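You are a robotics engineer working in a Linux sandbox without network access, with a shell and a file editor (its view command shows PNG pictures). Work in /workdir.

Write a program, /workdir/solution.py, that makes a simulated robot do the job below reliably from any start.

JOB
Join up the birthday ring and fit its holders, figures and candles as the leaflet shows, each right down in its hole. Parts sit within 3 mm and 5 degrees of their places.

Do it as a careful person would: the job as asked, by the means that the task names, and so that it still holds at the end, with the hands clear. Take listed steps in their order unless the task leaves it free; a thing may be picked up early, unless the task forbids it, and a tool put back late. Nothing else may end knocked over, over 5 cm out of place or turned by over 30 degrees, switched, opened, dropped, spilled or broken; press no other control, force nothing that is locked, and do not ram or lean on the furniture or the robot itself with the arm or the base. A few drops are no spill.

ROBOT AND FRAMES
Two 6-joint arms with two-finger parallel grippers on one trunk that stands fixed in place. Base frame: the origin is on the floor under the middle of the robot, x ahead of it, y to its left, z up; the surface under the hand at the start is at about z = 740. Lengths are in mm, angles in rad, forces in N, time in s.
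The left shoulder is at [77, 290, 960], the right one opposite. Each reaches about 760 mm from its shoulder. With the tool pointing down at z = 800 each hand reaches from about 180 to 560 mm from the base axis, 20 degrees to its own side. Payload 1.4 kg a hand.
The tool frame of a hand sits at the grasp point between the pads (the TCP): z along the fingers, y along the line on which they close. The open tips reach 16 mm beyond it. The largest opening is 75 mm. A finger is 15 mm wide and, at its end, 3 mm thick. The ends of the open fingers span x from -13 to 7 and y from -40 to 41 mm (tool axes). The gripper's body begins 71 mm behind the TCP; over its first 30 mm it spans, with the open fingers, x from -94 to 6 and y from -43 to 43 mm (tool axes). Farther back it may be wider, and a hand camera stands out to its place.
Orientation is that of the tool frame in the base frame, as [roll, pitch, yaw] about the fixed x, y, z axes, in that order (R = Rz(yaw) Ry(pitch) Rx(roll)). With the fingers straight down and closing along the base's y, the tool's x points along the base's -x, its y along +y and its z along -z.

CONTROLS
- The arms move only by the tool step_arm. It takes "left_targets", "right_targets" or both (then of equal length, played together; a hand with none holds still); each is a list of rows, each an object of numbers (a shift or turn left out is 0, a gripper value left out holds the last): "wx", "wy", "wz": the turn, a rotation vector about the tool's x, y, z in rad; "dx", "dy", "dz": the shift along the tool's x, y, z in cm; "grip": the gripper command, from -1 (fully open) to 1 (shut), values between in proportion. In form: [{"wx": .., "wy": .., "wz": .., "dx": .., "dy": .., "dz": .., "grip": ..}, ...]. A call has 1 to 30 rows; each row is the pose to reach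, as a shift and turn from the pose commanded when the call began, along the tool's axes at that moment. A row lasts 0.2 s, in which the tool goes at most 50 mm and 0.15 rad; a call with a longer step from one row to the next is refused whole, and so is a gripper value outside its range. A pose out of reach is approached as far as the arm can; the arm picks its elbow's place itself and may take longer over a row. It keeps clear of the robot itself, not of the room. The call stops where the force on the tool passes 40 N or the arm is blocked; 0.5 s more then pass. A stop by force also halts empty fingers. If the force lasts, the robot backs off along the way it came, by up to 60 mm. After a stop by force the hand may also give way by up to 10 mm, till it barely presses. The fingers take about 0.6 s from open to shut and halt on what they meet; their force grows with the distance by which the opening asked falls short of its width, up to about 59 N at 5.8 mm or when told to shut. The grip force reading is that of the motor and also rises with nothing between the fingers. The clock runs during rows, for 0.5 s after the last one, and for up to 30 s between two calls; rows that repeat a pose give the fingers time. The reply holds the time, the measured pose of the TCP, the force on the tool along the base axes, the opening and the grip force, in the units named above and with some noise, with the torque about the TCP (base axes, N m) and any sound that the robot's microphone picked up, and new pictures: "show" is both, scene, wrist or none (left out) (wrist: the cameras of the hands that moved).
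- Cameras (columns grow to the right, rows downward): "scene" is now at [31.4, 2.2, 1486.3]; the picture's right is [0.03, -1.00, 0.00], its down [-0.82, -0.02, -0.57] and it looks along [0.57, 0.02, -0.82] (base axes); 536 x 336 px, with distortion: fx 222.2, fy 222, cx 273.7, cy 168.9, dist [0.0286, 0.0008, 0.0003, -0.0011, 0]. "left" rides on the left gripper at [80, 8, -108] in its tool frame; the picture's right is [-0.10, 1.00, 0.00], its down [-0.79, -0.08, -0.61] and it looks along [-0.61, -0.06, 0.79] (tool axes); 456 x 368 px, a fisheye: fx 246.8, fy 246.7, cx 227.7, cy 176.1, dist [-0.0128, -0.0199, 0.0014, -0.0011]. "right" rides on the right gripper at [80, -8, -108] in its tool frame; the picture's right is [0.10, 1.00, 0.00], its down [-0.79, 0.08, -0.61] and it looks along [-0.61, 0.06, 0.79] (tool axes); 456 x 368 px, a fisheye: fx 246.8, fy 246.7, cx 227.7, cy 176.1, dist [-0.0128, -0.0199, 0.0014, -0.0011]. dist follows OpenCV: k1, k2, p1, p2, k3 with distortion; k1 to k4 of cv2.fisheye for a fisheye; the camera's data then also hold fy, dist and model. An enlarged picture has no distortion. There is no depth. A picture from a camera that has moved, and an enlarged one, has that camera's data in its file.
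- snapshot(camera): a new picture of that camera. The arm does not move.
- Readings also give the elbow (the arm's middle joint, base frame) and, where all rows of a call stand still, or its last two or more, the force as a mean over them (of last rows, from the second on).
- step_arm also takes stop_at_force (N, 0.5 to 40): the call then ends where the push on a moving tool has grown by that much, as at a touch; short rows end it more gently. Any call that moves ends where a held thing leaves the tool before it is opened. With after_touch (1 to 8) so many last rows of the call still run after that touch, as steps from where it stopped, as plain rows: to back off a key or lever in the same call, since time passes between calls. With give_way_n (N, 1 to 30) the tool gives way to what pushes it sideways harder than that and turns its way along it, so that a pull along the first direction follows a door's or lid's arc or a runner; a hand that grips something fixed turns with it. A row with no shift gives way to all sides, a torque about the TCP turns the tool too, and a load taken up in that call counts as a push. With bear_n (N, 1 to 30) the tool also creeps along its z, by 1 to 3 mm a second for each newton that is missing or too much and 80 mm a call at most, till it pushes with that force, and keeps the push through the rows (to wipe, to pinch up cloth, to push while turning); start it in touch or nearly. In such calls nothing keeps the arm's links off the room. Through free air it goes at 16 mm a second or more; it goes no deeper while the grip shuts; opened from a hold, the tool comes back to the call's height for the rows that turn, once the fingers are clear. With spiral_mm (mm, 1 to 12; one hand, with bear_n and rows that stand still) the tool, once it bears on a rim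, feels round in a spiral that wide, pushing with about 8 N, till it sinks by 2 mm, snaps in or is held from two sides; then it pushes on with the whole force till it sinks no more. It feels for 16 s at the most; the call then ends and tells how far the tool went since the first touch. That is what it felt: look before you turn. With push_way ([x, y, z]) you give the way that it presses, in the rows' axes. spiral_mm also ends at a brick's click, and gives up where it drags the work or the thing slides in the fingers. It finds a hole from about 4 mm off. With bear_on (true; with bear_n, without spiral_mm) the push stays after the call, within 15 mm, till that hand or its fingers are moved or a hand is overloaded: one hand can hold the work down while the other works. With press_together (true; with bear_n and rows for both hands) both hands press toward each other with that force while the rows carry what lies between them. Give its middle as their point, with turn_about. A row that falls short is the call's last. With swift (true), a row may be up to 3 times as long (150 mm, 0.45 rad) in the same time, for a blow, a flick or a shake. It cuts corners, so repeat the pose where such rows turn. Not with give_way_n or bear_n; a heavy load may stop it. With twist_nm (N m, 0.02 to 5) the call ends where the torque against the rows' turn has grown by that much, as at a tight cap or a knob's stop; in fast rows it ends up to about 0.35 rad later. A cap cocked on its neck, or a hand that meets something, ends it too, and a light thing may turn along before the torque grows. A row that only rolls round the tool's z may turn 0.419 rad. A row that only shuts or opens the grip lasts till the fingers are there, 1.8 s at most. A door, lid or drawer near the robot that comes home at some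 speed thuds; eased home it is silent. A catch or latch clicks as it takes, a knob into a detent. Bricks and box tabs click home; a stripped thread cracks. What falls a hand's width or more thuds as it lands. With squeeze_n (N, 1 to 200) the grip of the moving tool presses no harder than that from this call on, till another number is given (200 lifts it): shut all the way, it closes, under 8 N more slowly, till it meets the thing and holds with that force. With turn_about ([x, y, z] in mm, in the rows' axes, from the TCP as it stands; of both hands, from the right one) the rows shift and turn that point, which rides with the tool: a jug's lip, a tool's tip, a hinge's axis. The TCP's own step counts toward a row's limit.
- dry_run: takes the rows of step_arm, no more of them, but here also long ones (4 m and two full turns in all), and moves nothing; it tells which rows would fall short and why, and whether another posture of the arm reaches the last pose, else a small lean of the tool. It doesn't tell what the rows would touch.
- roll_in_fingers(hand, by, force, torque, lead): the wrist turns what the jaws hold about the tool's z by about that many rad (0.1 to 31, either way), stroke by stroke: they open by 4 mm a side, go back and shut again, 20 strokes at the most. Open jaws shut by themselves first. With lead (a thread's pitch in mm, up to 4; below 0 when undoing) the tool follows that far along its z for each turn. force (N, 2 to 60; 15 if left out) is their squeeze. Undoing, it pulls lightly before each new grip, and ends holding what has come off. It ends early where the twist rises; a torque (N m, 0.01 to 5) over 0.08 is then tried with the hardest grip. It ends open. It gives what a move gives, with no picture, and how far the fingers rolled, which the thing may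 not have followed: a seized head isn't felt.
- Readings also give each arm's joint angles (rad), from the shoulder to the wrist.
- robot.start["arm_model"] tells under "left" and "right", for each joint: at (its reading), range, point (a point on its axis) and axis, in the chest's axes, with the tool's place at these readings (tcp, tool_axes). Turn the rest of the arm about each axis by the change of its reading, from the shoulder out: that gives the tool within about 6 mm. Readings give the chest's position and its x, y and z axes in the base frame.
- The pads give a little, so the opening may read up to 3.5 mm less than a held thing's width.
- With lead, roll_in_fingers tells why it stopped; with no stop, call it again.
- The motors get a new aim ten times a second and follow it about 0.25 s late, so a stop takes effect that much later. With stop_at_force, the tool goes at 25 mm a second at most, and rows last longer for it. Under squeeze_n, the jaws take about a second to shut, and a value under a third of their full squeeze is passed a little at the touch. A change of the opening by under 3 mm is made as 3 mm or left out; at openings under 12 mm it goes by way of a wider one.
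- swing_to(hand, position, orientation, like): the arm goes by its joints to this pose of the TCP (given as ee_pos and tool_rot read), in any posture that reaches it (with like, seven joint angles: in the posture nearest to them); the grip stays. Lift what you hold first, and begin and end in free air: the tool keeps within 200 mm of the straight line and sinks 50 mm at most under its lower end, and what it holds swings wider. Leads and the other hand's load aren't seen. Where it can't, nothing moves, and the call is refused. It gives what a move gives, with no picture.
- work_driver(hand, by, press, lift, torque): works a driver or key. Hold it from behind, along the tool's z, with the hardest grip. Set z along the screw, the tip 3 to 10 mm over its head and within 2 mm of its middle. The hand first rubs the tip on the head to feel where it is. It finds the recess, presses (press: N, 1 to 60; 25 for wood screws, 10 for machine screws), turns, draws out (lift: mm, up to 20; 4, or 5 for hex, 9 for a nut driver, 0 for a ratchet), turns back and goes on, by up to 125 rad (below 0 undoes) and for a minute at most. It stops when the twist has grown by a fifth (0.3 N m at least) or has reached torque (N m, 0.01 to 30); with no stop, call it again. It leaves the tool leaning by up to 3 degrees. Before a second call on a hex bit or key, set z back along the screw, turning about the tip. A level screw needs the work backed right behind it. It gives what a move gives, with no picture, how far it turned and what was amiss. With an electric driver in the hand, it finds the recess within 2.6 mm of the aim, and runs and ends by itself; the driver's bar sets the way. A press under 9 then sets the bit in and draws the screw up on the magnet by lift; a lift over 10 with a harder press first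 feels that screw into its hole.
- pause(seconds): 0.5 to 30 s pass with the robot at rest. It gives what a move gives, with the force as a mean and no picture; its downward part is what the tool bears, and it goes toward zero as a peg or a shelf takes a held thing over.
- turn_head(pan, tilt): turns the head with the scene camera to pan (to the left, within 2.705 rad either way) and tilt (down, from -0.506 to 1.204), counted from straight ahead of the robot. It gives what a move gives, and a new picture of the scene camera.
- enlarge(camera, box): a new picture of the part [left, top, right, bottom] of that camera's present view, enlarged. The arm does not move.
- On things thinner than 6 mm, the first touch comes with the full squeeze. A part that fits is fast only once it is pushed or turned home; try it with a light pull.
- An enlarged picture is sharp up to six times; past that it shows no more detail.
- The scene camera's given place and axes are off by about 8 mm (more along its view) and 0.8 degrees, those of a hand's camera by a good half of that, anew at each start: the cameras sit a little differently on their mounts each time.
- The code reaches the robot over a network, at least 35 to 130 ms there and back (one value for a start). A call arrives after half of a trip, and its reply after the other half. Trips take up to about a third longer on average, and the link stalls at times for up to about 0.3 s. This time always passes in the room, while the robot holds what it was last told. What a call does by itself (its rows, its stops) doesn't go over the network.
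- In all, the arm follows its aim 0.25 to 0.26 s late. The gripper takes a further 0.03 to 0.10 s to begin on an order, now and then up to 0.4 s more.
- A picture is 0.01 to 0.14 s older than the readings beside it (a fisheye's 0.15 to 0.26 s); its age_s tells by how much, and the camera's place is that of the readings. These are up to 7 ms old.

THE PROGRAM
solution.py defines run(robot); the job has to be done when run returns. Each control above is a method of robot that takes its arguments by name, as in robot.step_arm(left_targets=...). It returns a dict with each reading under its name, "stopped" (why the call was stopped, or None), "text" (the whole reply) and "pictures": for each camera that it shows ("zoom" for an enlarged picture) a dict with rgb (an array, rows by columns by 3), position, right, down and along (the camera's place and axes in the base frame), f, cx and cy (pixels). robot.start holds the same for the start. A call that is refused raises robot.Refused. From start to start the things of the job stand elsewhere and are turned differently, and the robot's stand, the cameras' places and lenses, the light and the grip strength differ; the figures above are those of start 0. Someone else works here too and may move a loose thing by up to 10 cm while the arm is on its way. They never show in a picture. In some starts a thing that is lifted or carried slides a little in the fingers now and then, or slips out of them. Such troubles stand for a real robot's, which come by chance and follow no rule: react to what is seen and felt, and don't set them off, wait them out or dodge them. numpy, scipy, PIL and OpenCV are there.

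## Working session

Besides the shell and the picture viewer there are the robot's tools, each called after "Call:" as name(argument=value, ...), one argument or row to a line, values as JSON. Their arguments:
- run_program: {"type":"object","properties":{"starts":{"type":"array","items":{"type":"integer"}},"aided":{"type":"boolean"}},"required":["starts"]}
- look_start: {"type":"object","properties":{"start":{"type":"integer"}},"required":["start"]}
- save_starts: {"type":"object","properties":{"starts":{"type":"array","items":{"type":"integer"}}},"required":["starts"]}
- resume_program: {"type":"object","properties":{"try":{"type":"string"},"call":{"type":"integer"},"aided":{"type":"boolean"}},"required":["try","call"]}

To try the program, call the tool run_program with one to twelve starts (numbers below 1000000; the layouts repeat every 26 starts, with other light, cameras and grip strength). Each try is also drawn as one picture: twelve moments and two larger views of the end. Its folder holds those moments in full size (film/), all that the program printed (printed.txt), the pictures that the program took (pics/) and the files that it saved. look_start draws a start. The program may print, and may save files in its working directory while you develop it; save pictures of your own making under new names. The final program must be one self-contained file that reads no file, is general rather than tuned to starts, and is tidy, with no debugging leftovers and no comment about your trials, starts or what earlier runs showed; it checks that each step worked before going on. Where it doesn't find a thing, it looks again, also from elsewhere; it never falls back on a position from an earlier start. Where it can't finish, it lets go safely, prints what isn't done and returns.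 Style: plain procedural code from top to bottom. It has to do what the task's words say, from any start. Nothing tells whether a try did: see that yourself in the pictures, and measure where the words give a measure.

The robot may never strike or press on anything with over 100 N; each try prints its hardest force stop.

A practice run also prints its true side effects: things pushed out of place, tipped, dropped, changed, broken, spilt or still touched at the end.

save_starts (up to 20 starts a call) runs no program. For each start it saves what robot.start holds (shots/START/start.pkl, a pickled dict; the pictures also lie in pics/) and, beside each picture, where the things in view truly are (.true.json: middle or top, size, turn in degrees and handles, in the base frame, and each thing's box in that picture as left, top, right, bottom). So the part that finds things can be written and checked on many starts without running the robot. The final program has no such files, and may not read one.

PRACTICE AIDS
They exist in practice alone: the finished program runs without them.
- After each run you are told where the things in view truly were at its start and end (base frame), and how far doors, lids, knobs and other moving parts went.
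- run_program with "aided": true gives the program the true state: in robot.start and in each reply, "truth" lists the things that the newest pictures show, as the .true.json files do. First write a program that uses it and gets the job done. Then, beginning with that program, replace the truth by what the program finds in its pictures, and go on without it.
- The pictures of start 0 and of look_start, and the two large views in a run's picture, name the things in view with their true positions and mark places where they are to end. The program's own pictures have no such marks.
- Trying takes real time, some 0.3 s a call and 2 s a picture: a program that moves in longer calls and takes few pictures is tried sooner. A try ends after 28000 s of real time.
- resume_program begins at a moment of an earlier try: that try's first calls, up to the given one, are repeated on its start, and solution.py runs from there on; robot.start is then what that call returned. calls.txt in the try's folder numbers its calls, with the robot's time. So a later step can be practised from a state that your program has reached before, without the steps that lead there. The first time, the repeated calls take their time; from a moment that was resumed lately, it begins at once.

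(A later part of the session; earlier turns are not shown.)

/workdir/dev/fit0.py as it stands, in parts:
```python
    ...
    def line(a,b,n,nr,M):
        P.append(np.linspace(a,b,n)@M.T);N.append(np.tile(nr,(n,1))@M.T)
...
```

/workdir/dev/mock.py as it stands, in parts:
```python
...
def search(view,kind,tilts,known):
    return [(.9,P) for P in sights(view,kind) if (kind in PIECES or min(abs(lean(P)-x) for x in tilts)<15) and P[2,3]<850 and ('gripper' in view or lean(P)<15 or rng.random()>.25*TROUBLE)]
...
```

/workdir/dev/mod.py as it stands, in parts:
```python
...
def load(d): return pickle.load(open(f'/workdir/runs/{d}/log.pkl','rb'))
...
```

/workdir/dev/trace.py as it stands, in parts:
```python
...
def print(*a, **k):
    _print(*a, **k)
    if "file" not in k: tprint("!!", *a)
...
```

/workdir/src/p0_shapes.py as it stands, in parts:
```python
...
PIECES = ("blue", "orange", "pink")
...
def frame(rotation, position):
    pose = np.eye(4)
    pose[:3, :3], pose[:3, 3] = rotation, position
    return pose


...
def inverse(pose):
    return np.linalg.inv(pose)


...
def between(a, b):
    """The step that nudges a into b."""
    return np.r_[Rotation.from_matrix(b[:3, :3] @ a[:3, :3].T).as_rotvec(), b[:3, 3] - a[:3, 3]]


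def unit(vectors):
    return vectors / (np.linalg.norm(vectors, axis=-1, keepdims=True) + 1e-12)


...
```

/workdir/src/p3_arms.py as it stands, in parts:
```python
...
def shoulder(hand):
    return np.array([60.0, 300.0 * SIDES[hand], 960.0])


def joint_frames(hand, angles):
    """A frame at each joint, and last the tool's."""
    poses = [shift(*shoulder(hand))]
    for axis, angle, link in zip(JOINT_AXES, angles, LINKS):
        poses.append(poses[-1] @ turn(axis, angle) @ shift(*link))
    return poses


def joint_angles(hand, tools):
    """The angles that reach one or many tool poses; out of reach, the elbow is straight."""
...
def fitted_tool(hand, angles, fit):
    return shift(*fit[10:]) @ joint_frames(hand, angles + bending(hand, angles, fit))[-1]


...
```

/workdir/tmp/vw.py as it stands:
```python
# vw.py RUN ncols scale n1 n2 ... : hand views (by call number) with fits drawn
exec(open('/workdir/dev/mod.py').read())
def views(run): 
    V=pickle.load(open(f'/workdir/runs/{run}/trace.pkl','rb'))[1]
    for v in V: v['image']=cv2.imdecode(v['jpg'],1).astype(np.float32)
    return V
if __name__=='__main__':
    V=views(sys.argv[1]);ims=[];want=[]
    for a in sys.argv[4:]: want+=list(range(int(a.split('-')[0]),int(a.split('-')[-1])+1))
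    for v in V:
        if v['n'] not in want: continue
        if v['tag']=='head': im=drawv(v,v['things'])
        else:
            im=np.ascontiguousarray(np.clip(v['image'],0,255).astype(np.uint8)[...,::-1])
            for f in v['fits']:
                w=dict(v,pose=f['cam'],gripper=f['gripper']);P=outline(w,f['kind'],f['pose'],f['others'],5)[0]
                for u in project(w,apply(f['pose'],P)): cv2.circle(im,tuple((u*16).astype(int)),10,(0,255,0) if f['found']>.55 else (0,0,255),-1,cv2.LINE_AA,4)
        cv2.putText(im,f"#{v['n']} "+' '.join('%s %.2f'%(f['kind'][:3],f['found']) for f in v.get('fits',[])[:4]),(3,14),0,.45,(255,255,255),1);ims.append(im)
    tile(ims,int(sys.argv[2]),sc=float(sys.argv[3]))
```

```bash
cd /workdir; cat > tmp/ins.sh <<'E'
#!/bin/bash
# ins.sh RUN from to : compact insertion trace
sed -n "$2,$3p" /workdir/runs/$1/trace.txt | python3 -c "
import sys,re
o=''
for l in sys.stdin:
    l=re.sub(r'\s+',' ',l).replace('[ ','[').replace(' ]',']')
    if ' ease ' in l: m=re.search(r'ease (\[.*?\]) err (\[.*?\]) F \[.*, (.*?)\]',l);o+=f'\n mv{m[1]} err{m[2]} F{m[3]}'
    elif ' see ' in l: m=re.search(r'(#\d+) see (\w+) f=\d+ found (\S+) d (\[.*?\])',l);o+=f' {m[1]}{m[2][:3]}{m[3][1:]}'+(m[4] if '$4' else '')
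    elif 'offset' in l: m=re.search(r'(\[.*?\]) (tilt \S+)',l);o+=f' => {m[1]} {m[2]}'
    else: o+='\n'+l[:110]
print(o)"
E
chmod +x tmp/ins.sh; tmp/ins.sh 017_start11 469 570; tmp/ins.sh 017_start11 691 800;  tmp/ins.sh 017_start14 625 760
```

```text
 675.2 PICK #356 pear left [459. 17. 748.] tilt 15 cost 0.4 [real 2346 cpu 107] 
 686.1 travel to [458. 19. 842.] err [1.2 0.7 -0.6]  #360pea.95
 mv[-2.3 -1.1 -59.1] err[-0.3 0. -1.8] F0.6 #362pea.96
 mv[0.6 0.3 3.5] err[0.4 -0. 0.1] F-0.1 #364pea.97
 mv[-1.1 -0.9 -0.5] err[1.1 -0.3 0.9] F-0.2 #366pea.98
 mv[-0.5 0.9 23.8] err[-0.7 -0.2 -0.2] F-0.9
 702.3 picked 35.9 
 702.3 PLACE #368 pear [335. 167. 757.] tilt 15 [real 2403 cpu 108] 
 708.3 travel to [335. 168. 818.] err [-0.6 1.3 -0.7]  #371pin.91 #371pea.89 => [-3.4 -0.6 25.2] tilt 2.5
 mv[1.4 2.2 -11.4] err[0.4 -0.6 1.1] F-0.3 #373pin.94 #373pea.83 => [-1.4 0.1 14.7] tilt 0.2
 mv[-0.8 0.1 -1.] err[0. 0. -1.] F-1.6 #375pin.92 #375pea.82 => [-1.5 0.6 13.6] tilt 0.1
 mv[-0.3 -0.5 0.5] err[-0.4 -1.1 0.2] F0.1 #377pin.93 #377pea.82 => [-2.2 -0.5 13.9] tilt 0.3
 mv[0.7 0.7 0.3] err[0.1 -0.7 0.3] F0.2 #379pin.91 #379pea.80 => [-1.8 -1. 14.6] tilt 0.1
 mv[-0.2 1.1 -0.4] err[-0.1 0.1 -1.2] F-1.2 #381pin.91 #381pea.82 => [-2.5 0.2 12.9] tilt 0.3
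 mv[0.4 0.1 1.] err[-0.1 -0.1 -0.3] F0.2 #383pin.92 #383pea.86 => [-2. 0.3 13.5] tilt 0.0
 mv[0. -0. 0.5] err[0.6 0.7 0.2] F0.0 #385pin.95 #385pea.86 => [-1.3 1.1 14.2] tilt 0.3
 mv[-0.8 -0.6 -9.5] err[0.9 -0.3 6.6] F6.3 #387pin.92 #387pea.80 => [-0.8 1. 11.8] tilt 0.3
 mv[-0.8 -0.5 2.3] err[-0.7 0. -0.3] F-0.1 #389pin.93 #389pea.84 => [-2.8 0.1 13.6] tilt 0.6
 mv[0.9 0.4 0.6] err[-0.7 -0.5 0.] F-0.1 #391pin.91 #391pea.85 => [-2.3 0.1 14.4] tilt 0.2
 mv[0.4 0.1 -0.3] err[0.3 0.7 -0.2] F0.6 #393pin.93 #393pea.80 => [-1.9 0.4 14.] tilt 0.3
 mv[0.1 -0.1 0.2] err[0.8 -0.5 0.5] F0.0 #395pin.94 #395pea.83 => [-0.7 -0.1 14.3] tilt 0.2
 mv[-1.2 0.5 -9.2] err[-0.2 -0.7 6.1] F4.5 #397pin.89 #397pea.80 => [-1.9 0.2 11.8] tilt 0.3
 mv[-0.7 -0. 2.3] err[-0.5 0.5 -0.2] F-0.7 #399pin.92 #399pea.85 => [-2.5 0.2 13.5] tilt 0.5
 mv[0.4 0.4 0.3] err[-0.1 0.2 0.9] F-0.6 #401pin.91 #401pea.85 => [-2.5 0.3 14.7] tilt 0.2
 mv[0.2 -0. -0.7] err[-0.3 -0.9 -0.1] F-0.6 #403pin.92 #403pea.83 => [-1.8 0.3 13.9] tilt 0.1
 mv[-0.1 0.1 -0.] err[-0.1 0.1 0.] F0.5 #405pin.92 #405pea.84 => [-2.1 0.4 13.9] tilt 0.0
 mv[0.2 0.1 0.1] err[0.3 1. 0.1] F-0.3 #407pin.91 #407pea.82 => [-1.8 0.9 13.7] tilt 0.2
 mv[0. -0.6 0.6] err[0.2 -0.1 0.] F-0.2 #409pin.93 #409pea.86 => [-1.3 0.9 14.7] tilt 0.4
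 mv[-0.6 -0.2 -0.7] err[0. -0.5 -0.9] F0.2 #411pin.90 #411pea.83 => [-1.8 0.4 13.3] tilt 0.3
 mv[-0.3 -0.5 0.8] err[0. 0.4 -0.1] F-0.7 #413pin.92 #413pea.85 => [-2.3 0.2 13.8] tilt 0.4
 mv[0.5 0.2 0.3] err[-0.4 0.4 0.1] F-0.6
 783.4 !! Taking stock again: the pear did not go into its place 

1076.6 PICK #571 pear left [353. 36. 750.] tilt 8 cost 0.7 [real 3477 cpu 197] 
1085.2 travel to [355. 38. 844.] err [-0.1 0.6 0.5]  #574pea.62
 mv[0.4 0.8 -60.6] err[0. 0.1 0.1] F-0.7 #576pea.88
 mv[0.7 -2.1 -0.] err[0.1 -0.4 -0.3] F0.4 #578pea.86
 mv[-0.2 0.6 24.1] err[-0.8 -0.3 -0.] F-0.8
1100.1 picked 35.6 
1100.1 PLACE #580 pear [340. 166. 757.] tilt 9 [real 3532 cpu 199] 
1105.3 travel to [340. 167. 817.] err [0.5 0.5 -0.]  #583pin.92 #583pea.83 => [0.8 -3.2 26.6] tilt 1.9
 mv[-2.2 3.2 -12.6] err[-0.8 -0.1 -0.6] F-0.2 #585pin.91 #585pea.91 => [-2.9 1.5 12.8] tilt 0.8
 mv[0.4 -0.4 1.3] err[-0.3 0.4 -0.1] F-0.7 #587pin.89 #587pea.90 => [-2.5 1.4 14.1] tilt 0.4
 mv[0.1 -0.4 -0.1] err[0.4 -0.4 -0.1] F0.1 #589pin.88 #589pea.91 => [-1.7 1.2 13.8] tilt 0.3
 mv[-0.6 -0.1 0.3] err[0.1 -0.3 -0.] F0.3 #591pin.89 #591pea.89 => [-2.2 0.6 14.1] tilt 0.1
 mv[-0.1 0.3 -0.] err[-0. 0.4 -0.4] F-0.4 #593pin.89 #593pea.91 => [-2.5 0.9 13.5] tilt 0.3
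 mv[-0.1 0.2 0.5] err[0.6 -0.4 -0.6] F-0.2 #595pin.91 #595pea.87 => [-2. 0.4 13.4] tilt 0.2
 mv[0. 0.2 0.5] err[-0.3 0.1 -0.1] F-0.3 #597pin.90 #597pea.91 => [-2.6 1.1 14.] tilt 0.2
 mv[0.3 0.3 -0.1] err[-0.7 -0.5 0.5] F-0.5
1130.7 !! Taking stock again: the pear did not go into its place 
1142.2 SURVEY 20 missing ['pear', 'candle'] pea(70,566,1004/4) can(533,-78,748/0) can(532,-118,748/0) can(533,
1142.2 PLACE #615 pear [340. 166. 757.] tilt 8 [real 3665 cpu 211] 
1162.7 travel to [340. 167. 817.] err [-1.1 0.5 -0.8]  #619pin.79 #619pea.85 => [-1.6 -1.2 25.1] tilt 0.4
 mv[-0.6 2.6 -10.9] err[0.5 -1. 0.1] F0.4 #621pin.85 #621pea.90 => [-1.9 1. 13.7] tilt 0.9
 mv[-0.5 1. 0.1] err[-0.2 -0.2 -0.1] F-0.6 #623pin.86 #623pea.91 => [-2.2 1.7 13.6] tilt 0.5
 mv[-0.1 -0.2 0.5] err[-0.1 1. -0.4] F-0.3 #625pin.84 #625pea.91 => [-2.8 1.6 13.8] tilt 0.2
 mv[0.5 -0. 0.2] err[0.7 -0.2 -0.2] F-0.4 #627pin.85 #627pea.91 => [-1.6 1.7 14.] tilt 0.1
 mv[-1. -0.3 0.] err[0.2 0.1 -0.5] F0.1 #629pin.86 #629pea.92 => [-2.6 1.5 13.4] tilt 0.2
 mv[0.1 -0.4 0.6] err[-0.3 -0.7 -0.5] F0.0 #631pin.87 #631pea.93 => [-2. 1.3 13.7] tilt 0.0
 mv[-0.4 -0.3 0.5] err[0. -0.2 0.3] F-1.0 #633pin.86 #633pea.91 => [-2.8 0.6 14.1] tilt 0.3
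 mv[0.7 1.4 -0.2] err[-0.2 0.1 0.6] F-0.6
1187.3 !! Taking stock again: the pear did not go into its place 
1199.4 SURVEY 20 missing ['pear', 'candle'] pea(70,565,1004/3) can(533,-78,748/0) can(532,-118,748/0) can(533,
1199.4 PLACE #651 pear [340. 166. 757.] tilt 9 [real 3821 cpu 222] 
1216.0 travel to [339. 167. 817.] err [0.2 0.5 -0.6]  #654pin.92 #654pea.78 => [0.9 -0.1 26.3] tilt 0.5
 mv[-1.5 0.3 -12.2] err[-0.8 -0.3 0.2] F0.0 #656pin.93 #656pea.86 => [-2.2 -0.4 14.] tilt 0.8
 mv[0.8 0.1 -0.1] err[-0.2 0.2 -0.5] F0.1 #658pin.92 #658pea.90 => [-1.4 0. 13.7] tilt 0.1
 mv[0.6 0.3 0.2] err[-0.2 -0.3 -0.1] F-0.6 #660pin.89 #660pea.87 => [-0.6 0.5 13.3] tilt 0.2
 mv[-0.4 -0.6 -8.4] err[0.8 0.2 0.4] F0.2 #662pin.92 #662pea.89 => [0.9 -0.8 5.8] tilt 1.5
 mv[-1. 0.1 -7.3] err[1.4 -0.7 1.6] F0.9 #664pin.89 #664pea.93 => [0.7 -0.5 0.2] tilt 0.4
 mv[-0.1 -0.3 62.] err[-0.1 0.1 -0.4] F0.7 #668pin.98 #668pea.92
1239.3 placed; done: True off [2.11 -1.26] lean 0.4 

 792.5 PICK #425 toadstool left [486. -110. 748.] tilt 34 cost 2.8 [real 2899 cpu 153] 
 804.6 travel to [484. -108. 834.] err [-0.6 0.6 -1.3]  #430toa.92
 mv[-1.3 -3. -33.5] err[-0.1 0.9 -2.4] F0.0 #432toa.93
 mv[-1.1 -0.1 3.1] err[-1. -0.9 -0.3] F0.2 #434toa.92
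 mv[1.6 1.3 0.1] err[-0.2 -0.2 0.5] F-0.1 #436toa.91
 mv[-0.7 0. 21.5] err[-0.4 0.3 -1.3] F-0.2
 820.8 picked 37.8 
 820.8 PLACE #438 toadstool [497. 198. 757.] tilt 34 [real 2944 cpu 154] 
 828.1 travel to [494. 199. 832.] err [-0.2 0.4 1.1]  #441blu.95 #441toa.82 => [-2.4 2. 27.4] tilt 1.3
 mv[1.2 -2. -14.1] err[0.7 -0.1 0.1] F-0.9 #443blu.93 #443toa.84 => [0.6 -0.2 13.4] tilt 0.1
 mv[-0.5 0.7 -9.] err[1.6 -1. 7.3] F4.8 #445blu.91 #445toa.87 => [0.5 -0.6 12.4] tilt 0.2
 mv[-0.9 0.8 1.4] err[0.8 -0.3 -0.4] F0.9 #447blu.91 #447toa.83 => [0.4 -0.3 12.8] tilt 0.2
 mv[-0.8 0.7 -8.1] err[0.4 -0.7 6.2] F2.2 #449blu.91 #449toa.82 => [-0.5 0.7 11.3] tilt 1.0
 mv[-1.6 -0.3 2.4] err[-0.8 -0.7 -0.1] F-0.2 #451blu.94 #451toa.88 => [-0.4 -1.1 12.5] tilt 0.5
 mv[0.1 2.3 0.9] err[-0.2 0.1 -0.3] F-0.5 #453blu.93 #453toa.86 => [-0.6 2.4 12.9] tilt 0.4
 mv[-0. -2.2 0.6] err[0.9 0.4 0.8] F-0.1 #455blu.93 #455toa.79 => [-0.1 -1.3 14.9] tilt 0.6
 mv[0.2 1.6 -1.6] err[1.2 0. 0.4] F-0.6 #457blu.94 #457toa.87 => [1.7 0.6 13.6] tilt 0.2
 mv[-2. -0.1 0.2] err[-0.5 0.2 -1.2] F-0.3 #459blu.96 #459toa.85 => [-0.6 1.9 12.4] tilt 0.3
 mv[0. -2. 1.4] err[-0.3 0.1 -0.6] F0.0 #461blu.94 #461toa.86 => [-0.2 -0.4 13.2] tilt 0.2
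 mv[0.1 0.5 -8.6] err[2. -0.2 6.1] F3.0 #463blu.94 #463toa.86 => [1.2 -0.6 11.2] tilt 0.3
 mv[0.6 1.1 2.4] err[-1.1 0. -0.9] F0.0 #465blu.91 #465toa.86 => [-1.2 1.7 12.] tilt 0.4
 mv[0.6 -2.2 1.7] err[-0. -0.2 -0.4] F-1.0 #467blu.93 #467toa.81 => [-1.3 -1.6 13.9] tilt 0.5
 mv[1.2 2. -0.2] err[1.1 -0.5 1.] F-0.7 #469blu.91 #469toa.80 => [0.7 -0.6 14.6] tilt 0.2
 mv[-1.2 0.9 -0.9] err[0.3 0.4 -0.1] F-0.6 #471blu.93 #471toa.89 => [0.6 1.9 13.3] tilt 0.4
 mv[-0.9 -1.7 0.1] err[-0.2 -0.2 -0.3] F-0.9 #473blu.94 #473toa.79 => [-0.8 -0.8 13.5] tilt 0.4
 mv[1.1 1.3 -8.8] err[3.4 -1.4 7.6] F1.4 #475blu.92 #475toa.79 => [4. -1.6 12.9] tilt 1.1
 mv[-4.4 2.4 0.9] err[-0.8 -0.6 0.3] F0.0 #477blu.93 #477toa.85 => [-0.6 0.6 13.] tilt 0.7
 mv[-0.3 -0.1 0.5] err[-0.5 -0.7 -0.3] F0.1 #479blu.93 #479toa.80 => [-0.3 0.6 14.2] tilt 0.7
 mv[0.6 -0.2 -9.2] err[1. 0.5 6.4] F3.3 #481blu.92 #481toa.88 => [0.2 0.1 10.9] tilt 0.8
 mv[-1.1 -1.7 2.5] err[0.2 0.6 0.4] F-0.3 #483blu.92 #483toa.83 => [-0.6 -0.1 13.6] tilt 0.5
 mv[0.9 0.3 -0.2] err[0.1 -0.3 0.7] F-0.6 #485blu.91 #485toa.81 => [-0.2 -0.1 14.2] tilt 0.2
 mv[-0.1 0.5 -10.] err[1.5 -0.2 7.7] F4.3 #487blu.92 #487toa.81 => [0.3 -0. 12.4] tilt 1.1
 mv[-3.2 1.3 0.6] err[0.2 0.1 0.1] F0.1 #489blu.91 #489toa.85 => [-0.6 0.6 12.8] tilt 0.2
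 mv[-0.1 -0.3 0.8] err[0.7 0.3 1.3] F0.3 #491blu.92 #491toa.82 => [0.8 1.2 14.8] tilt 0.3
 mv[-0.8 -1. -1.4] err[-0.5 0.8 -0.9] F1.2 #493blu.93 #493toa.84 => [-0.9 1.6 12.8] tilt 0.2
 mv[0.5 -1.5 0.6] err[-0.3 -0.1 -1.3] F-1.5 #495blu.95 #495toa.83 => [-0.5 -0.1 11.9] tilt 0.1
 mv[0.2 0.4 -7.4] err[0.7 0.4 -0.] F1.7 #497blu.91 #497toa.84 => [-0.2 -0. 4.3] tilt 0.6
 mv[1.2 0.3 -6.2] err[-1.3 -1.3 2.7] F1.3 #499blu.93 #499toa.85 => [-1.6 -2. 0.9] tilt 0.9
 mv[0.1 0. 36.3] err[-1.3 0.3 -1.5] F-0.5 #503blu.92 #503toa.91
 941.5 placed; done: True off [2.43 0.7] lean 0.7 
```

```bash
cd /workdir; cat > tmp/cr.py <<'E'
import sys
__name__='x';exec(open('/workdir/tmp/vw.py').read())
L,V,A=pickle.load(open(f'/workdir/runs/{sys.argv[1]}/trace.pkl','rb'))
D={n:(name,k,r) for n,name,k,r in L}
for v in V:
    if v['tag']=='head' or not int(sys.argv[2])<=v['n']<=int(sys.argv[3]): continue
    h=v['tag'];n=max(m for m in D if m<v['n'] and h+'_ee_pos' in D[m][2]);r=D[n][2]
    T=frame(Rotation.from_euler('xyz',r[h+'_tool_rot']).as_matrix(),r[h+'_ee_pos']);W=joint_frames(h,v['angles'])[-1]
    print(v['n'],(between(T,W)*(57.3,57.3,57.3,1,1,1)).round(2),'dt %.2f'%(D[v['n']][2]['t']-r['t']) if 't' in D[v['n']][2] else '',list(D[v['n']][2].keys())[:3],v['centre'].round(),int(v['f']),D[v['n']][1]['box'], [f['kind'] for f in v['fits']])
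E
python3 tmp/cr.py 017_start11 355 395; python3 tmp/cr.py 017_start11 310 345
```

```text
356 [ 0.02  0.07 -0.14 -1.34  0.07 -0.16]  ['stopped', '1.92 times; it has an f, cx and cy of its own'] [258. 507.] 473 [128, 0, 307, 123] ['orange', 'fir']
360 [ 0.14  0.01  0.02 -2.59  0.95 -0.12]  ['stopped', '3.43 times; it has an f, cx and cy of its own'] [251. 498.] 845 [170, 48, 274, 164] ['pear']
362 [ 0.15  0.04  0.01 -2.51  0.97  0.15]  ['stopped', '3.09 times; it has an f, cx and cy of its own'] [232. 226.] 762 [176, 106, 277, 247] ['pear']
364 [ 0.15 -0.01 -0.04 -2.12  0.88 -0.08]  ['stopped', '3.11 times; it has an f, cx and cy of its own'] [237. 238.] 767 [175, 103, 275, 243] ['pear']
366 [ 0.08 -0.05 -0.04 -2.06  0.83  0.28]  ['stopped', '3.11 times; it has an f, cx and cy of its own'] [240. 242.] 766 [174, 102, 274, 242] ['pear']
371 [ 0.06  0.1  -0.06 -1.69  0.12  0.01]  ['stopped', '1.99 times; it has an f, cx and cy of its own'] [233. 323.] 489 [150, 38, 301, 239] ['pink', 'pear']
373 [ 0.04  0.05 -0.05 -2.07  0.23 -0.22]  ['stopped', '2.04 times; it has an f, cx and cy of its own'] [230. 310.] 504 [147, 46, 307, 243] ['pink', 'pear']
375 [ 0.05  0.01 -0.03 -1.8   0.1   0.11]  ['stopped', '2.09 times; it has an f, cx and cy of its own'] [228. 307.] 514 [147, 49, 308, 243] ['pink', 'pear']
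377 [ 0.05  0.03 -0.05 -1.5   0.4   0.3 ]  ['stopped', '2.04 times; it has an f, cx and cy of its own'] [226. 310.] 504 [148, 46, 309, 243] ['pink', 'pear']
379 [ 0.05  0.02 -0.08 -2.04  0.1   0.27]  ['stopped', '2.05 times; it has an f, cx and cy of its own'] [227. 310.] 504 [148, 46, 308, 243] ['pink', 'pear']
381 [ 0.09  0.05 -0.03 -1.94  0.28 -0.01]  ['stopped', '2.09 times; it has an f, cx and cy of its own'] [228. 307.] 514 [147, 49, 308, 243] ['pink', 'pear']
383 [ 0.14  0.01 -0.04 -1.99  0.36  0.08]  ['stopped', '2.07 times; it has an f, cx and cy of its own'] [228. 308.] 511 [147, 48, 308, 243] ['pink', 'pear']
385 [ 0.05  0.07  0.   -2.02  0.43 -0.3 ]  ['stopped', '2.07 times; it has an f, cx and cy of its own'] [232. 308.] 510 [146, 48, 306, 243] ['pink', 'pear']
387 [ 0.07  0.02 -0.08 -1.85  0.64  0.05]  ['stopped', '2.07 times; it has an f, cx and cy of its own'] [231. 308.] 510 [145, 48, 308, 243] ['pink', 'pear']
389 [ 0.04  0.06 -0.02 -1.65  0.3   0.25]  ['stopped', '2.07 times; it has an f, cx and cy of its own'] [227. 308.] 511 [148, 48, 308, 243] ['pink', 'pear']
391 [ 0.11  0.04 -0.05 -1.85  0.3   0.14]  ['stopped', '2.07 times; it has an f, cx and cy of its own'] [224. 308.] 510 [149, 48, 309, 243] ['pink', 'pear']
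393 [ 0.07  0.08 -0.14 -1.78  0.08  0.19]  ['stopped', '2.07 times; it has an f, cx and cy of its own'] [231. 308.] 510 [146, 48, 307, 243] ['pink', 'pear']
395 [ 0.06 -0.04 -0.06 -1.82  0.37  0.19]  ['stopped', '2.04 times; it has an f, cx and cy of its own'] [230. 310.] 504 [147, 46, 307, 243] ['pink', 'pear']
311 [ 0.05  0.1  -0.04 -1.44 -0.26  0.3 ]  ['stopped', '2.24 times; it has an f, cx and cy of its own'] [233. 386.] 552 [149, 32, 303, 206] ['blue', 'toadstool']
313 [ 0.01  0.09 -0.06 -1.06 -0.16  0.25]  ['stopped', '2.19 times; it has an f, cx and cy of its own'] [236. 387.] 539 [148, 29, 302, 206] ['blue', 'toadstool']
315 [ 0.08  0.05 -0.19 -1.4  -0.64  0.19]  ['stopped', '2.34 times; it has an f, cx and cy of its own'] [233. 383.] 577 [146, 38, 306, 206] ['blue', 'toadstool']
317 [ 0.1   0.03 -0.05 -1.47 -0.14  0.18]  ['stopped', '2.38 times; it has an f, cx and cy of its own'] [235. 378.] 587 [144, 42, 307, 206] ['blue', 'toadstool']
321 [ 0.08 -0.02 -0.08 -1.06  0.08  0.07]  ['stopped', '2.46 times; it has an f, cx and cy of its own'] [240. 510.] 607 [152, 11, 296, 154] ['blue', 'toadstool']
325 [ 0.14  0.02 -0.08 -1.89  0.37  0.15]  ['stopped', '2.93 times; it has an f, cx and cy of its own'] [259. 536.] 724 [171, 23, 267, 149] ['fir']
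327 [-0.01  0.02 -0.09 -2.24  0.61  0.4 ]  ['stopped', '3.30 times; it has an f, cx and cy of its own'] [230. 335.] 813 [184, 81, 270, 212] ['fir']
329 [ 0.16  0.04 -0.01 -1.75  0.82  0.05]  ['stopped', '3.27 times; it has an f, cx and cy of its own'] [230. 336.] 806 [184, 80, 270, 212] ['fir']
334 [ 0.03  0.1  -0.08 -0.48 -0.43  0.36]  ['stopped', '1.80 times; it has an f, cx and cy of its own'] [242. 390.] 444 [141, 8, 303, 211] ['orange', 'fir']
336 [-0.04  0.02 -0.12 -0.56 -0.17  0.26]  ['stopped', '2.03 times; it has an f, cx and cy of its own'] [239. 383.] 501 [142, 23, 305, 210] ['orange', 'fir']
338 [-0.01  0.03 -0.07 -0.48 -0.07  0.03]  ['stopped', '1.78 times; it has an f, cx and cy of its own'] [241. 392.] 439 [135, 7, 310, 210] ['orange', 'fir']
340 [ 0.04 -0.01 -0.09 -0.96 -0.37  0.37]  ['stopped', '2.07 times; it has an f, cx and cy of its own'] [246. 381.] 510 [133, 27, 310, 210] ['orange', 'fir']
342 [ 0.05  0.09 -0.2  -0.95 -1.05 -0.02]  ['stopped', '2.08 times; it has an f, cx and cy of its own'] [245. 360.] 512 [130, 39, 313, 212] ['orange', 'fir']
344 [ 0.02  0.04 -0.16 -0.85 -0.12  0.13]  ['stopped', '2.03 times; it has an f, cx and cy of its own'] [239. 357.] 500 [130, 39, 317, 212] ['orange', 'fir']
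```

```bash
cd /workdir; for r in 5 14 9; do python3 tmp/cr.py 017_start$r 100 500 | awk 'NR%22==0' | cut -c1-50; echo; done; cat > tmp/bl.py <<'E'
import sys
__name__='x';exec(open('/workdir/tmp/vw.py').read())
rows=[]
for run in sys.argv[1:]:
    L,V,A=pickle.load(open(f'/workdir/runs/{run}/trace.pkl','rb'))
    D={n:(name,k,r) for n,name,k,r in L};last=None
    for v in V:
        if v['tag']=='head': last=None;continue
        h=v['tag'];n=max(m for m in D if m<v['n'] and h+'_ee_pos' in D[m][2]);r=D[n][2]
        pf=[f for f in v['fits'] if f['kind'] in PIECES and f['found']>.8]
        if not pf or len(v['fits'])<2 or len(v['fits'])>3: last=None;continue
        f=pf[0];T=frame(Rotation.from_euler('xyz',r[h+'_tool_rot']).as_matrix(),r[h+'_ee_pos']);q=joint_angles(h,T)
        rel=inverse(f['pose'])@f['gripper'][0]   # tool in piece frame
        cur=dict(n=v['n'],h=h,q=q,T=fitted_tool(h,q,v['arm']['fit']),rel=rel,P=f['prior'],kind=f['kind'],qc=joint_angles(h,v['arm']['command']),F=r[h+'_contact_force'],lag=v['arm']['lag'])
        if last and last['n']==cur['n']-2 and last['kind']==cur['kind'] and np.linalg.norm((cur['T']-last['T'])[:3,3])<14 and max(abs(cur['F'][2]),abs(last['F'][2]))<2:
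            seen=cur['P'][:3,:3]@(cur['rel']-last['rel'])[:3,3];read=(cur['T']-last['T'])[:3,3]
            ra=unit((cur['T'][:3,3]-shoulder(h))*(1,1,0));M=np.array([ra,np.cross((0,0,1),ra),(0,0,1)])
            rows.append(np.r_[M@(seen-read),M@read,cur['q']-last['q'],cur['qc']-last['qc'],int(run.split('t')[-1])])
        last=cur
R=np.array(rows);pickle.dump(R,open('/workdir/tmp/bl.pkl','wb'))
for s in np.unique(R[:,-1]):
    X=R[R[:,-1]==s];print(s,len(X),'unseen sd (rad,tan,z)',X[:,:3].std(0),'mad',1.48*np.median(abs(X[:,:3]),0),'q-qc sd',(X[:,6:12]-X[:,12:18]).std(0))
im=np.full((500,1500,3),255,np.uint8)
for j,(a,b,sc) in enumerate(((6,1,500),(12,1,500),(3,0,60))):
    cv2.line(im,(500*j,250),(500*j+499,250),(0,0,0));cv2.line(im,(500*j+250,0),(500*j+250,500),(0,0,0))
    for r in R: cv2.circle(im,(int(500*j+250+np.clip(r[a]*sc,-245,245)),int(250-r[b]*80)),3,{5:(255,0,0),14:(0,160,0),11:(0,0,255),9:(0,160,200)}[int(r[-1])],-1)
cv2.imwrite('/workdir/tmp/a.png',im)
E
python3 tmp/bl.py 017_start5 017_start14 017_start11 017_start9
```

```text
151 [ 0.03 -0.   -0.   -0.31  0.15  0.12]  ['stopp
210 [-0.04  0.11 -0.08  1.06  0.63 -0.11]  ['stopp
280 [-0.02  0.02 -0.11  0.44  0.64 -0.5 ]  ['stopp
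356 [ 0.08  0.2   0.1   2.82 -0.72 -0.02]  ['stopp

129 [ 0.08  0.02 -0.04  0.58  0.36 -0.06]  ['stopp
183 [ 0.06  0.07 -0.06 -0.19 -0.08  0.09]  ['stopp
242 [ 0.16  0.02 -0.14  1.39  0.18 -0.54]  ['stopp
304 [ 0.04 -0.07 -0.01  0.02  0.55  0.3 ]  ['stopp
348 [-0.   -0.01 -0.09 -0.29  0.27  0.22]  ['stopp
408 [ 0.04 -0.07 -0.07 -1.12  0.77 -0.02]  ['stopp
463 [ 0.11 -0.02 -0.03 -0.14  0.4  -0.4 ]  ['stopp

148 [-0.08 -0.07  0.05  1.38  2.21 -0.45]  ['stopp
210 [ 0.12  0.15  0.01 -1.06 -0.59 -0.46]  ['stopp
249 [ 0.03 -0.02  0.15 -0.13  0.99  0.08]  ['stopp
290 [-0.09  0.1   0.03 -0.23 -0.15 -0.15]  ['stopp
352 [ 0.03  0.08  0.05 -0.46 -0.06 -0.39]  ['stopp
412 [-0.1   0.02  0.    0.06  0.14  0.18]  ['stopp
475 [ 0.02  0.08 -0.03 -2.11  0.26 -1.41]  ['stopp

5.0 23 unseen sd (rad,tan,z) [0.23 0.42 0.37] mad [0.31 0.49 0.36] q-qc sd [0.11 0.2  0.17 0.33 0.14 0.14]
9.0 52 unseen sd (rad,tan,z) [0.35 0.7  0.4 ] mad [0.26 0.37 0.32] q-qc sd [0.11 0.21 0.28 0.44 0.18 0.15]
11.0 86 unseen sd (rad,tan,z) [0.36 0.62 0.37] mad [0.22 0.7  0.19] q-qc sd [0.1  0.2  0.34 0.25 0.13 0.16]
14.0 126 unseen sd (rad,tan,z) [0.48 0.87 0.32] mad [0.34 0.8  0.24] q-qc sd [0.12 0.3  0.19 0.33 0.19 0.14]
```

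View /workdir/tmp/a.png

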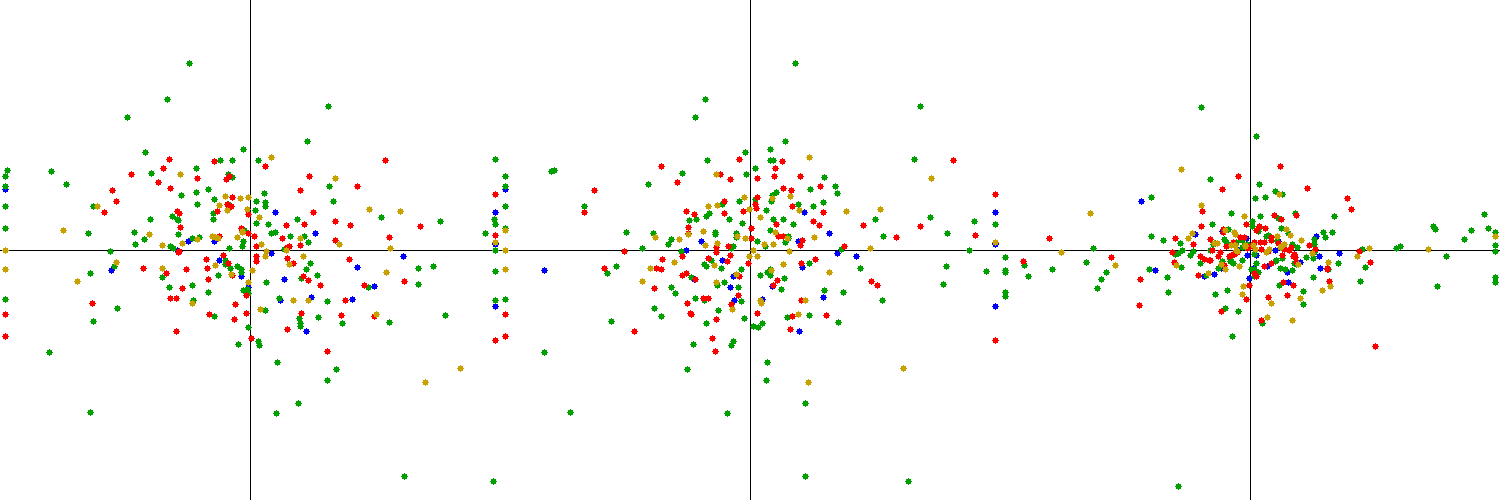

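```bash
cd /workdir; cat > tmp/q.py <<'E'
import sys
__name__='x';exec(open('/workdir/tmp/vw.py').read())
L,V,A=pickle.load(open('/workdir/runs/017_start5/trace.pkl','rb'))
for v in V:
    if 356<=v['n']<=370: print(v['n'],'cmd',joint_angles('left',v['arm']['command']),'read',v['angles'],'lag',v['arm']['lag'])
for n,name,k,r in L[350:366]:
    if 'left_ee_pos' in r:
        T=frame(Rotation.from_euler('xyz',r['left_tool_rot']).as_matrix(),r['left_ee_pos']);print(n,name,r['t'],joint_angles('left',T),np.degrees(r['left_joint angles']),r['left_elbow'])
for run,a,b in (('14',536,580),('11',366,435),('9',700,860)):
    L,V,A=pickle.load(open(f'/workdir/runs/017_start{run}/trace.pkl','rb'))
    print(run,' '.join('%d:%.1f%s'%(n,r['left_width'],'!'*bool(r['stopped'])) for n,name,k,r in L[a:b:1] if 'left_width' in r and (n%3==0 or r['stopped'] or name!='step_arm')))
E
python3 tmp/q.py; grep -n "!!\|PICK\|PLACE\|placed\|CAL\|STOP\|SOUND" runs/017_start9/trace.txt | cut -c1-110 | sed -n '1,16p;38,80p'
```

```text
356 cmd [-61.87  48.84  88.21  54.59 -23.    89.77] read [-61.49  49.37  87.33  55.   -22.9   90.18] lag [ 0.02  0.04  0.07 -0.1   0.    0.1 ]
362 cmd [-61.98  45.54  86.69  59.34 -23.37  89.47] read [-61.84  45.87  86.14  59.75 -23.3   89.8 ] lag [-0.01 -0.01  0.12 -0.07 -0.02  0.02]
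366 cmd [-63.38  41.86  93.69  51.94 -54.96 -95.8 ] read [-63.03  41.39  91.02  57.53 -47.71 -52.24] lag [ 0.2  -0.28 -1.25  2.79  3.62 21.75]
368 cmd [ -64.24   47.89   97.28   42.06  -58.19 -118.54] read [-63.05  41.38  91.04  57.54 -47.71 -52.27] lag [ 0.52 -2.19 -2.71  6.58  5.67 35.07]
370 cmd [ -64.59   49.72   98.81   38.28  -60.21 -131.86] read [-63.05  41.38  91.04  57.54 -47.72 -52.27] lag [ 0.85 -4.07 -4.19 10.37  7.7  48.4 ]
353 step_arm 673.1 [ -6.54  28.35  89.57  65.91 -14.27  56.28] [  6.47  28.3    0.    89.61  65.89 104.28 -56.32] [203.9, 283.0, 1192.1]
354 step_arm 677.7 [-61.6   48.64  87.8   55.   -22.41  89.73] [ 61.59  48.47   0.    87.89  54.89 112.41 -89.78] [164.0, 108.0, 1134.7]
355 step_arm 680.6 [-61.84  48.89  88.3   54.46 -22.99  89.89] [ 61.82  48.87   0.    88.29  54.37 112.99 -89.9 ] [163.1, 107.2, 1133.9]
357 step_arm 684.5 [-61.69  49.94  88.45  52.97 -22.64  89.74] [ 61.71  50.02   0.    88.41  53.11 112.59 -89.73] [165.3, 103.9, 1130.0]
358 step_arm 687.5 [-61.98  50.3   88.18  53.15 -23.37  89.47] [ 61.99  50.42   0.    88.12  53.23 113.39 -89.38] [164.9, 102.9, 1128.1]
359 step_arm 688.4 [-62.04  50.31  88.11  53.44 -23.51  89.5 ] [ 61.99  50.31   0.    88.12  53.51 113.5  -89.38] [164.9, 102.9, 1128.1]
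360 step_arm 689.4 [-62.06  50.4   88.14  53.19 -23.43  89.45] [ 62.11  50.31   0.    88.29  53.11 113.39 -89.5 ] [164.9, 102.9, 1129.1]
361 step_arm 693.0 [-62.02  45.49  87.1   59.1  -23.45  89.55] [ 61.99  45.49   0.    87.09  59.07 113.39 -89.61] [158.0, 116.0, 1144.9]
363 step_arm 700.2 [-63.09  41.43  91.1   56.34 -46.68 -48.82] [ 63.08  41.42   0.    91.1   56.38 136.71  48.82] [147.9, 125.9, 1157.9]
364 step_arm 701.3 [-62.96  41.31  91.07  57.59 -47.69 -52.32] [ 63.03  41.42   0.    90.99  57.58 137.68  52.43] [148.0, 127.1, 1158.0]
365 step_arm 702.2 [-62.96  41.31  91.07  57.59 -47.69 -52.32] [ 63.03  41.42   0.    90.99  57.58 137.68  52.43] [148.0, 127.1, 1158.0]
14 537:28.5 540:28.5 543:28.5 549:28.5 555:28.5 561:28.5 564:28.5 566:28.5 567:28.5 577:6.1! 579:0.0 580:0.0
11 369:35.9 372:35.9 378:35.9 384:35.9 390:35.9 396:35.9 402:35.9 408:35.9 414:35.9 417:35.9 418:35.9 431:24.2! 432:0.3 434:0.3 435:0.3
9 705:28.3 711:28.3 717:28.3 720:28.3 722:28.3 723:28.3 738:28.3 744:28.3 748:21.2! 750:20.9 751:20.9 752:20.9 762:20.9 765:20.9 768:52.9 771:52.9 772:52.9 773:52.9 783:52.9 786:52.9 792:54.1 798:53.1 800:53.1 801:53.1 813:53.1 819:53.1 825:53.1 831:53.1 837:53.1 843:53.1 849:53.1 855:53.1
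37:  67.0 CAL left [-0.81  0.3  -0.41  0.47 -3.44  0.28  0.03  0.16  0.32  0.14 14.07 -2.02  2.56]
38:  67.0 PICK #25 orange left [535. 461. 763.] tilt 31 cost 10.4 rest [real 185 cpu 38]
49:  94.1 PLACE #37 orange [398. 486. 748.] tilt 40 [real 242 cpu 39]
57: 116.3   placed; done: False off [344.37   0.  ] lean 0.0
58: 116.3 PICK #47 orange left [395. 491. 748.] tilt 5 cost 5.3  [real 315 cpu 40]
65: 134.6 PLACE #55 orange [419. 206. 748.] tilt 5 [real 362 cpu 40]
99: 173.7 !! Taking stock again: the orange did not go into its place
101: 187.4 PLACE #96 orange [419. 206. 748.] tilt 4 [real 522 cpu 52]
135: 237.5 !! Taking stock again: the orange did not go into its place
137: 251.2 PLACE #137 orange [419. 206. 748.] tilt 4 [real 701 cpu 63]
171: 299.1 !! Taking stock again: the orange did not go into its place
173: 313.0 PLACE #178 orange [408. 486. 748.] tilt 4 [real 884 cpu 74]
181: 344.1   placed; done: False off [254.96   0.  ] lean 0.0
182: 344.1 PICK #188 orange left [408. 486. 748.] tilt 5 cost 3.2  [real 968 cpu 74]
191: 366.9 PLACE #198 orange [419. 206. 748.] tilt 5 [real 1007 cpu 75]
223: 404.2   placed; done: True off [0.38 0.  ] lean 0.0
525: 789.4   placed; done: True off [0.08 0.83] lean 0.6
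526: 798.2 PICK #434 toadstool left [469. -60. 748.] tilt 19 cost 1.2  [real 2385 cpu 121]
540: 832.8 PLACE #450 toadstool [510. 204. 757.] tilt 20 [real 2446 cpu 122]
568: 864.1   placed; done: True off [3.04 0.96] lean 0.5
569: 864.1 PICK #467 fir left [ 439. -196.  740.] tilt 39 cost 2.6  [real 2605 cpu 125]
582: 895.3 PLACE #481 fir [378. 285. 757.] tilt 39 [real 2667 cpu 129]
607: 921.8 !! Taking stock again: the fir does not show in the fingers
609: 933.3 PLACE #507 fir [376. 284. 757.] tilt 48 [real 2942 cpu 142]
623: 959.2 !! Taking stock again: the fir can't be brought there as it is held
625: 968.9 PLACE #527 fir [299.  25. 769.] tilt -19 [real 3051 cpu 154]
632: 997.9   placed; done: False off [273.89  18.36] lean 100.8
633:1008.2 PICK #539 fir right [298.  23. 775.] tilt 4 cost 9.3 rest [real 3156 cpu 155]
642:1030.6 PLACE #549 fir [350.  -5. 769.] tilt 5 [real 3199 cpu 156]
650:1052.7 !! Taking stock again: the fir did not stay where it was put
652:1065.5 PICK #572 fir left [345.  -9. 774.] tilt 48 cost 7.2  [real 3321 cpu 167]
657:1093.2   NOT PICKED 74.8
658:1093.2 PICK #580 fir left [347. -10. 770.] tilt 41 cost 16.5  [real 3361 cpu 170]
667:1117.1 PLACE #590 fir [377. 285. 757.] tilt -59 [real 3408 cpu 171]
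700:1157.5 !! Taking stock again: the fir can't be brought there as it is held
702:1166.7 PLACE #621 fir [363.   8. 769.] tilt 33 [real 3710 cpu 185]
709:1195.1   placed; done: False off [280.19  15.81] lean 99.9
710:1195.1 PICK #630 fir left [364.   5. 773.] tilt 54 cost 7.2  [real 3800 cpu 186]
717:1214.6 !! Taking stock again: the fingers did not close well on the fir
719:1224.8 PICK #653 fir right [379.  -2. 770.] tilt -38 cost 8.1  [real 3875 cpu 200]
728:1267.6 STOPPED step_arm stopped in row 1 (right hand): the held thing left the tool; the commanded pose is
729:1268.8 !! Taking stock again: the fingers did not close well on the fir
731:1282.1 PICK #679 fir left [393.  -2. 770.] tilt 54 cost 10.9  [real 3995 cpu 216]
742:1325.2 PLACE #690 fir [377. 285. 757.] tilt -44 [real 4062 cpu 221]
796:1380.9 !! Taking stock again: the fir did not go into its place
798:1388.8 PLACE #732 fir [378. 284. 757.] tilt -53 [real 4424 cpu 234]
827:1425.8 STOPPED step_arm stopped in row 5 (left hand): the held thing left the tool; the commanded pose is 
828:1425.8 !! Taking stock again: the left arm was stopped: stopped in row 5 (left hand): the held thing left 
836:1476.7 PICK #782 fir left [400. -12. 779.] tilt 17 cost 10.7 rest [real 4828 cpu 253]
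841:1502.1   NOT PICKED 75.0
842:1502.1 PICK #789 fir left [404. -13. 770.] tilt 50 cost 12.0  [real 4858 cpu 256]
847:1520.4 !! Taking stock again: the fingers did not close well on the fir
849:1530.6 PICK #810 fir right [410. -15. 769.] tilt -34 cost 12.5  [real 4923 cpu 263]
856:1561.6 PLACE #818 fir [379. 285. 757.] tilt 65 [real 4977 cpu 264]
970:1703.5 !! Taking stock again: the fir did not go into its place
974:1736.4 !! Not done: fir, pear, candle
```

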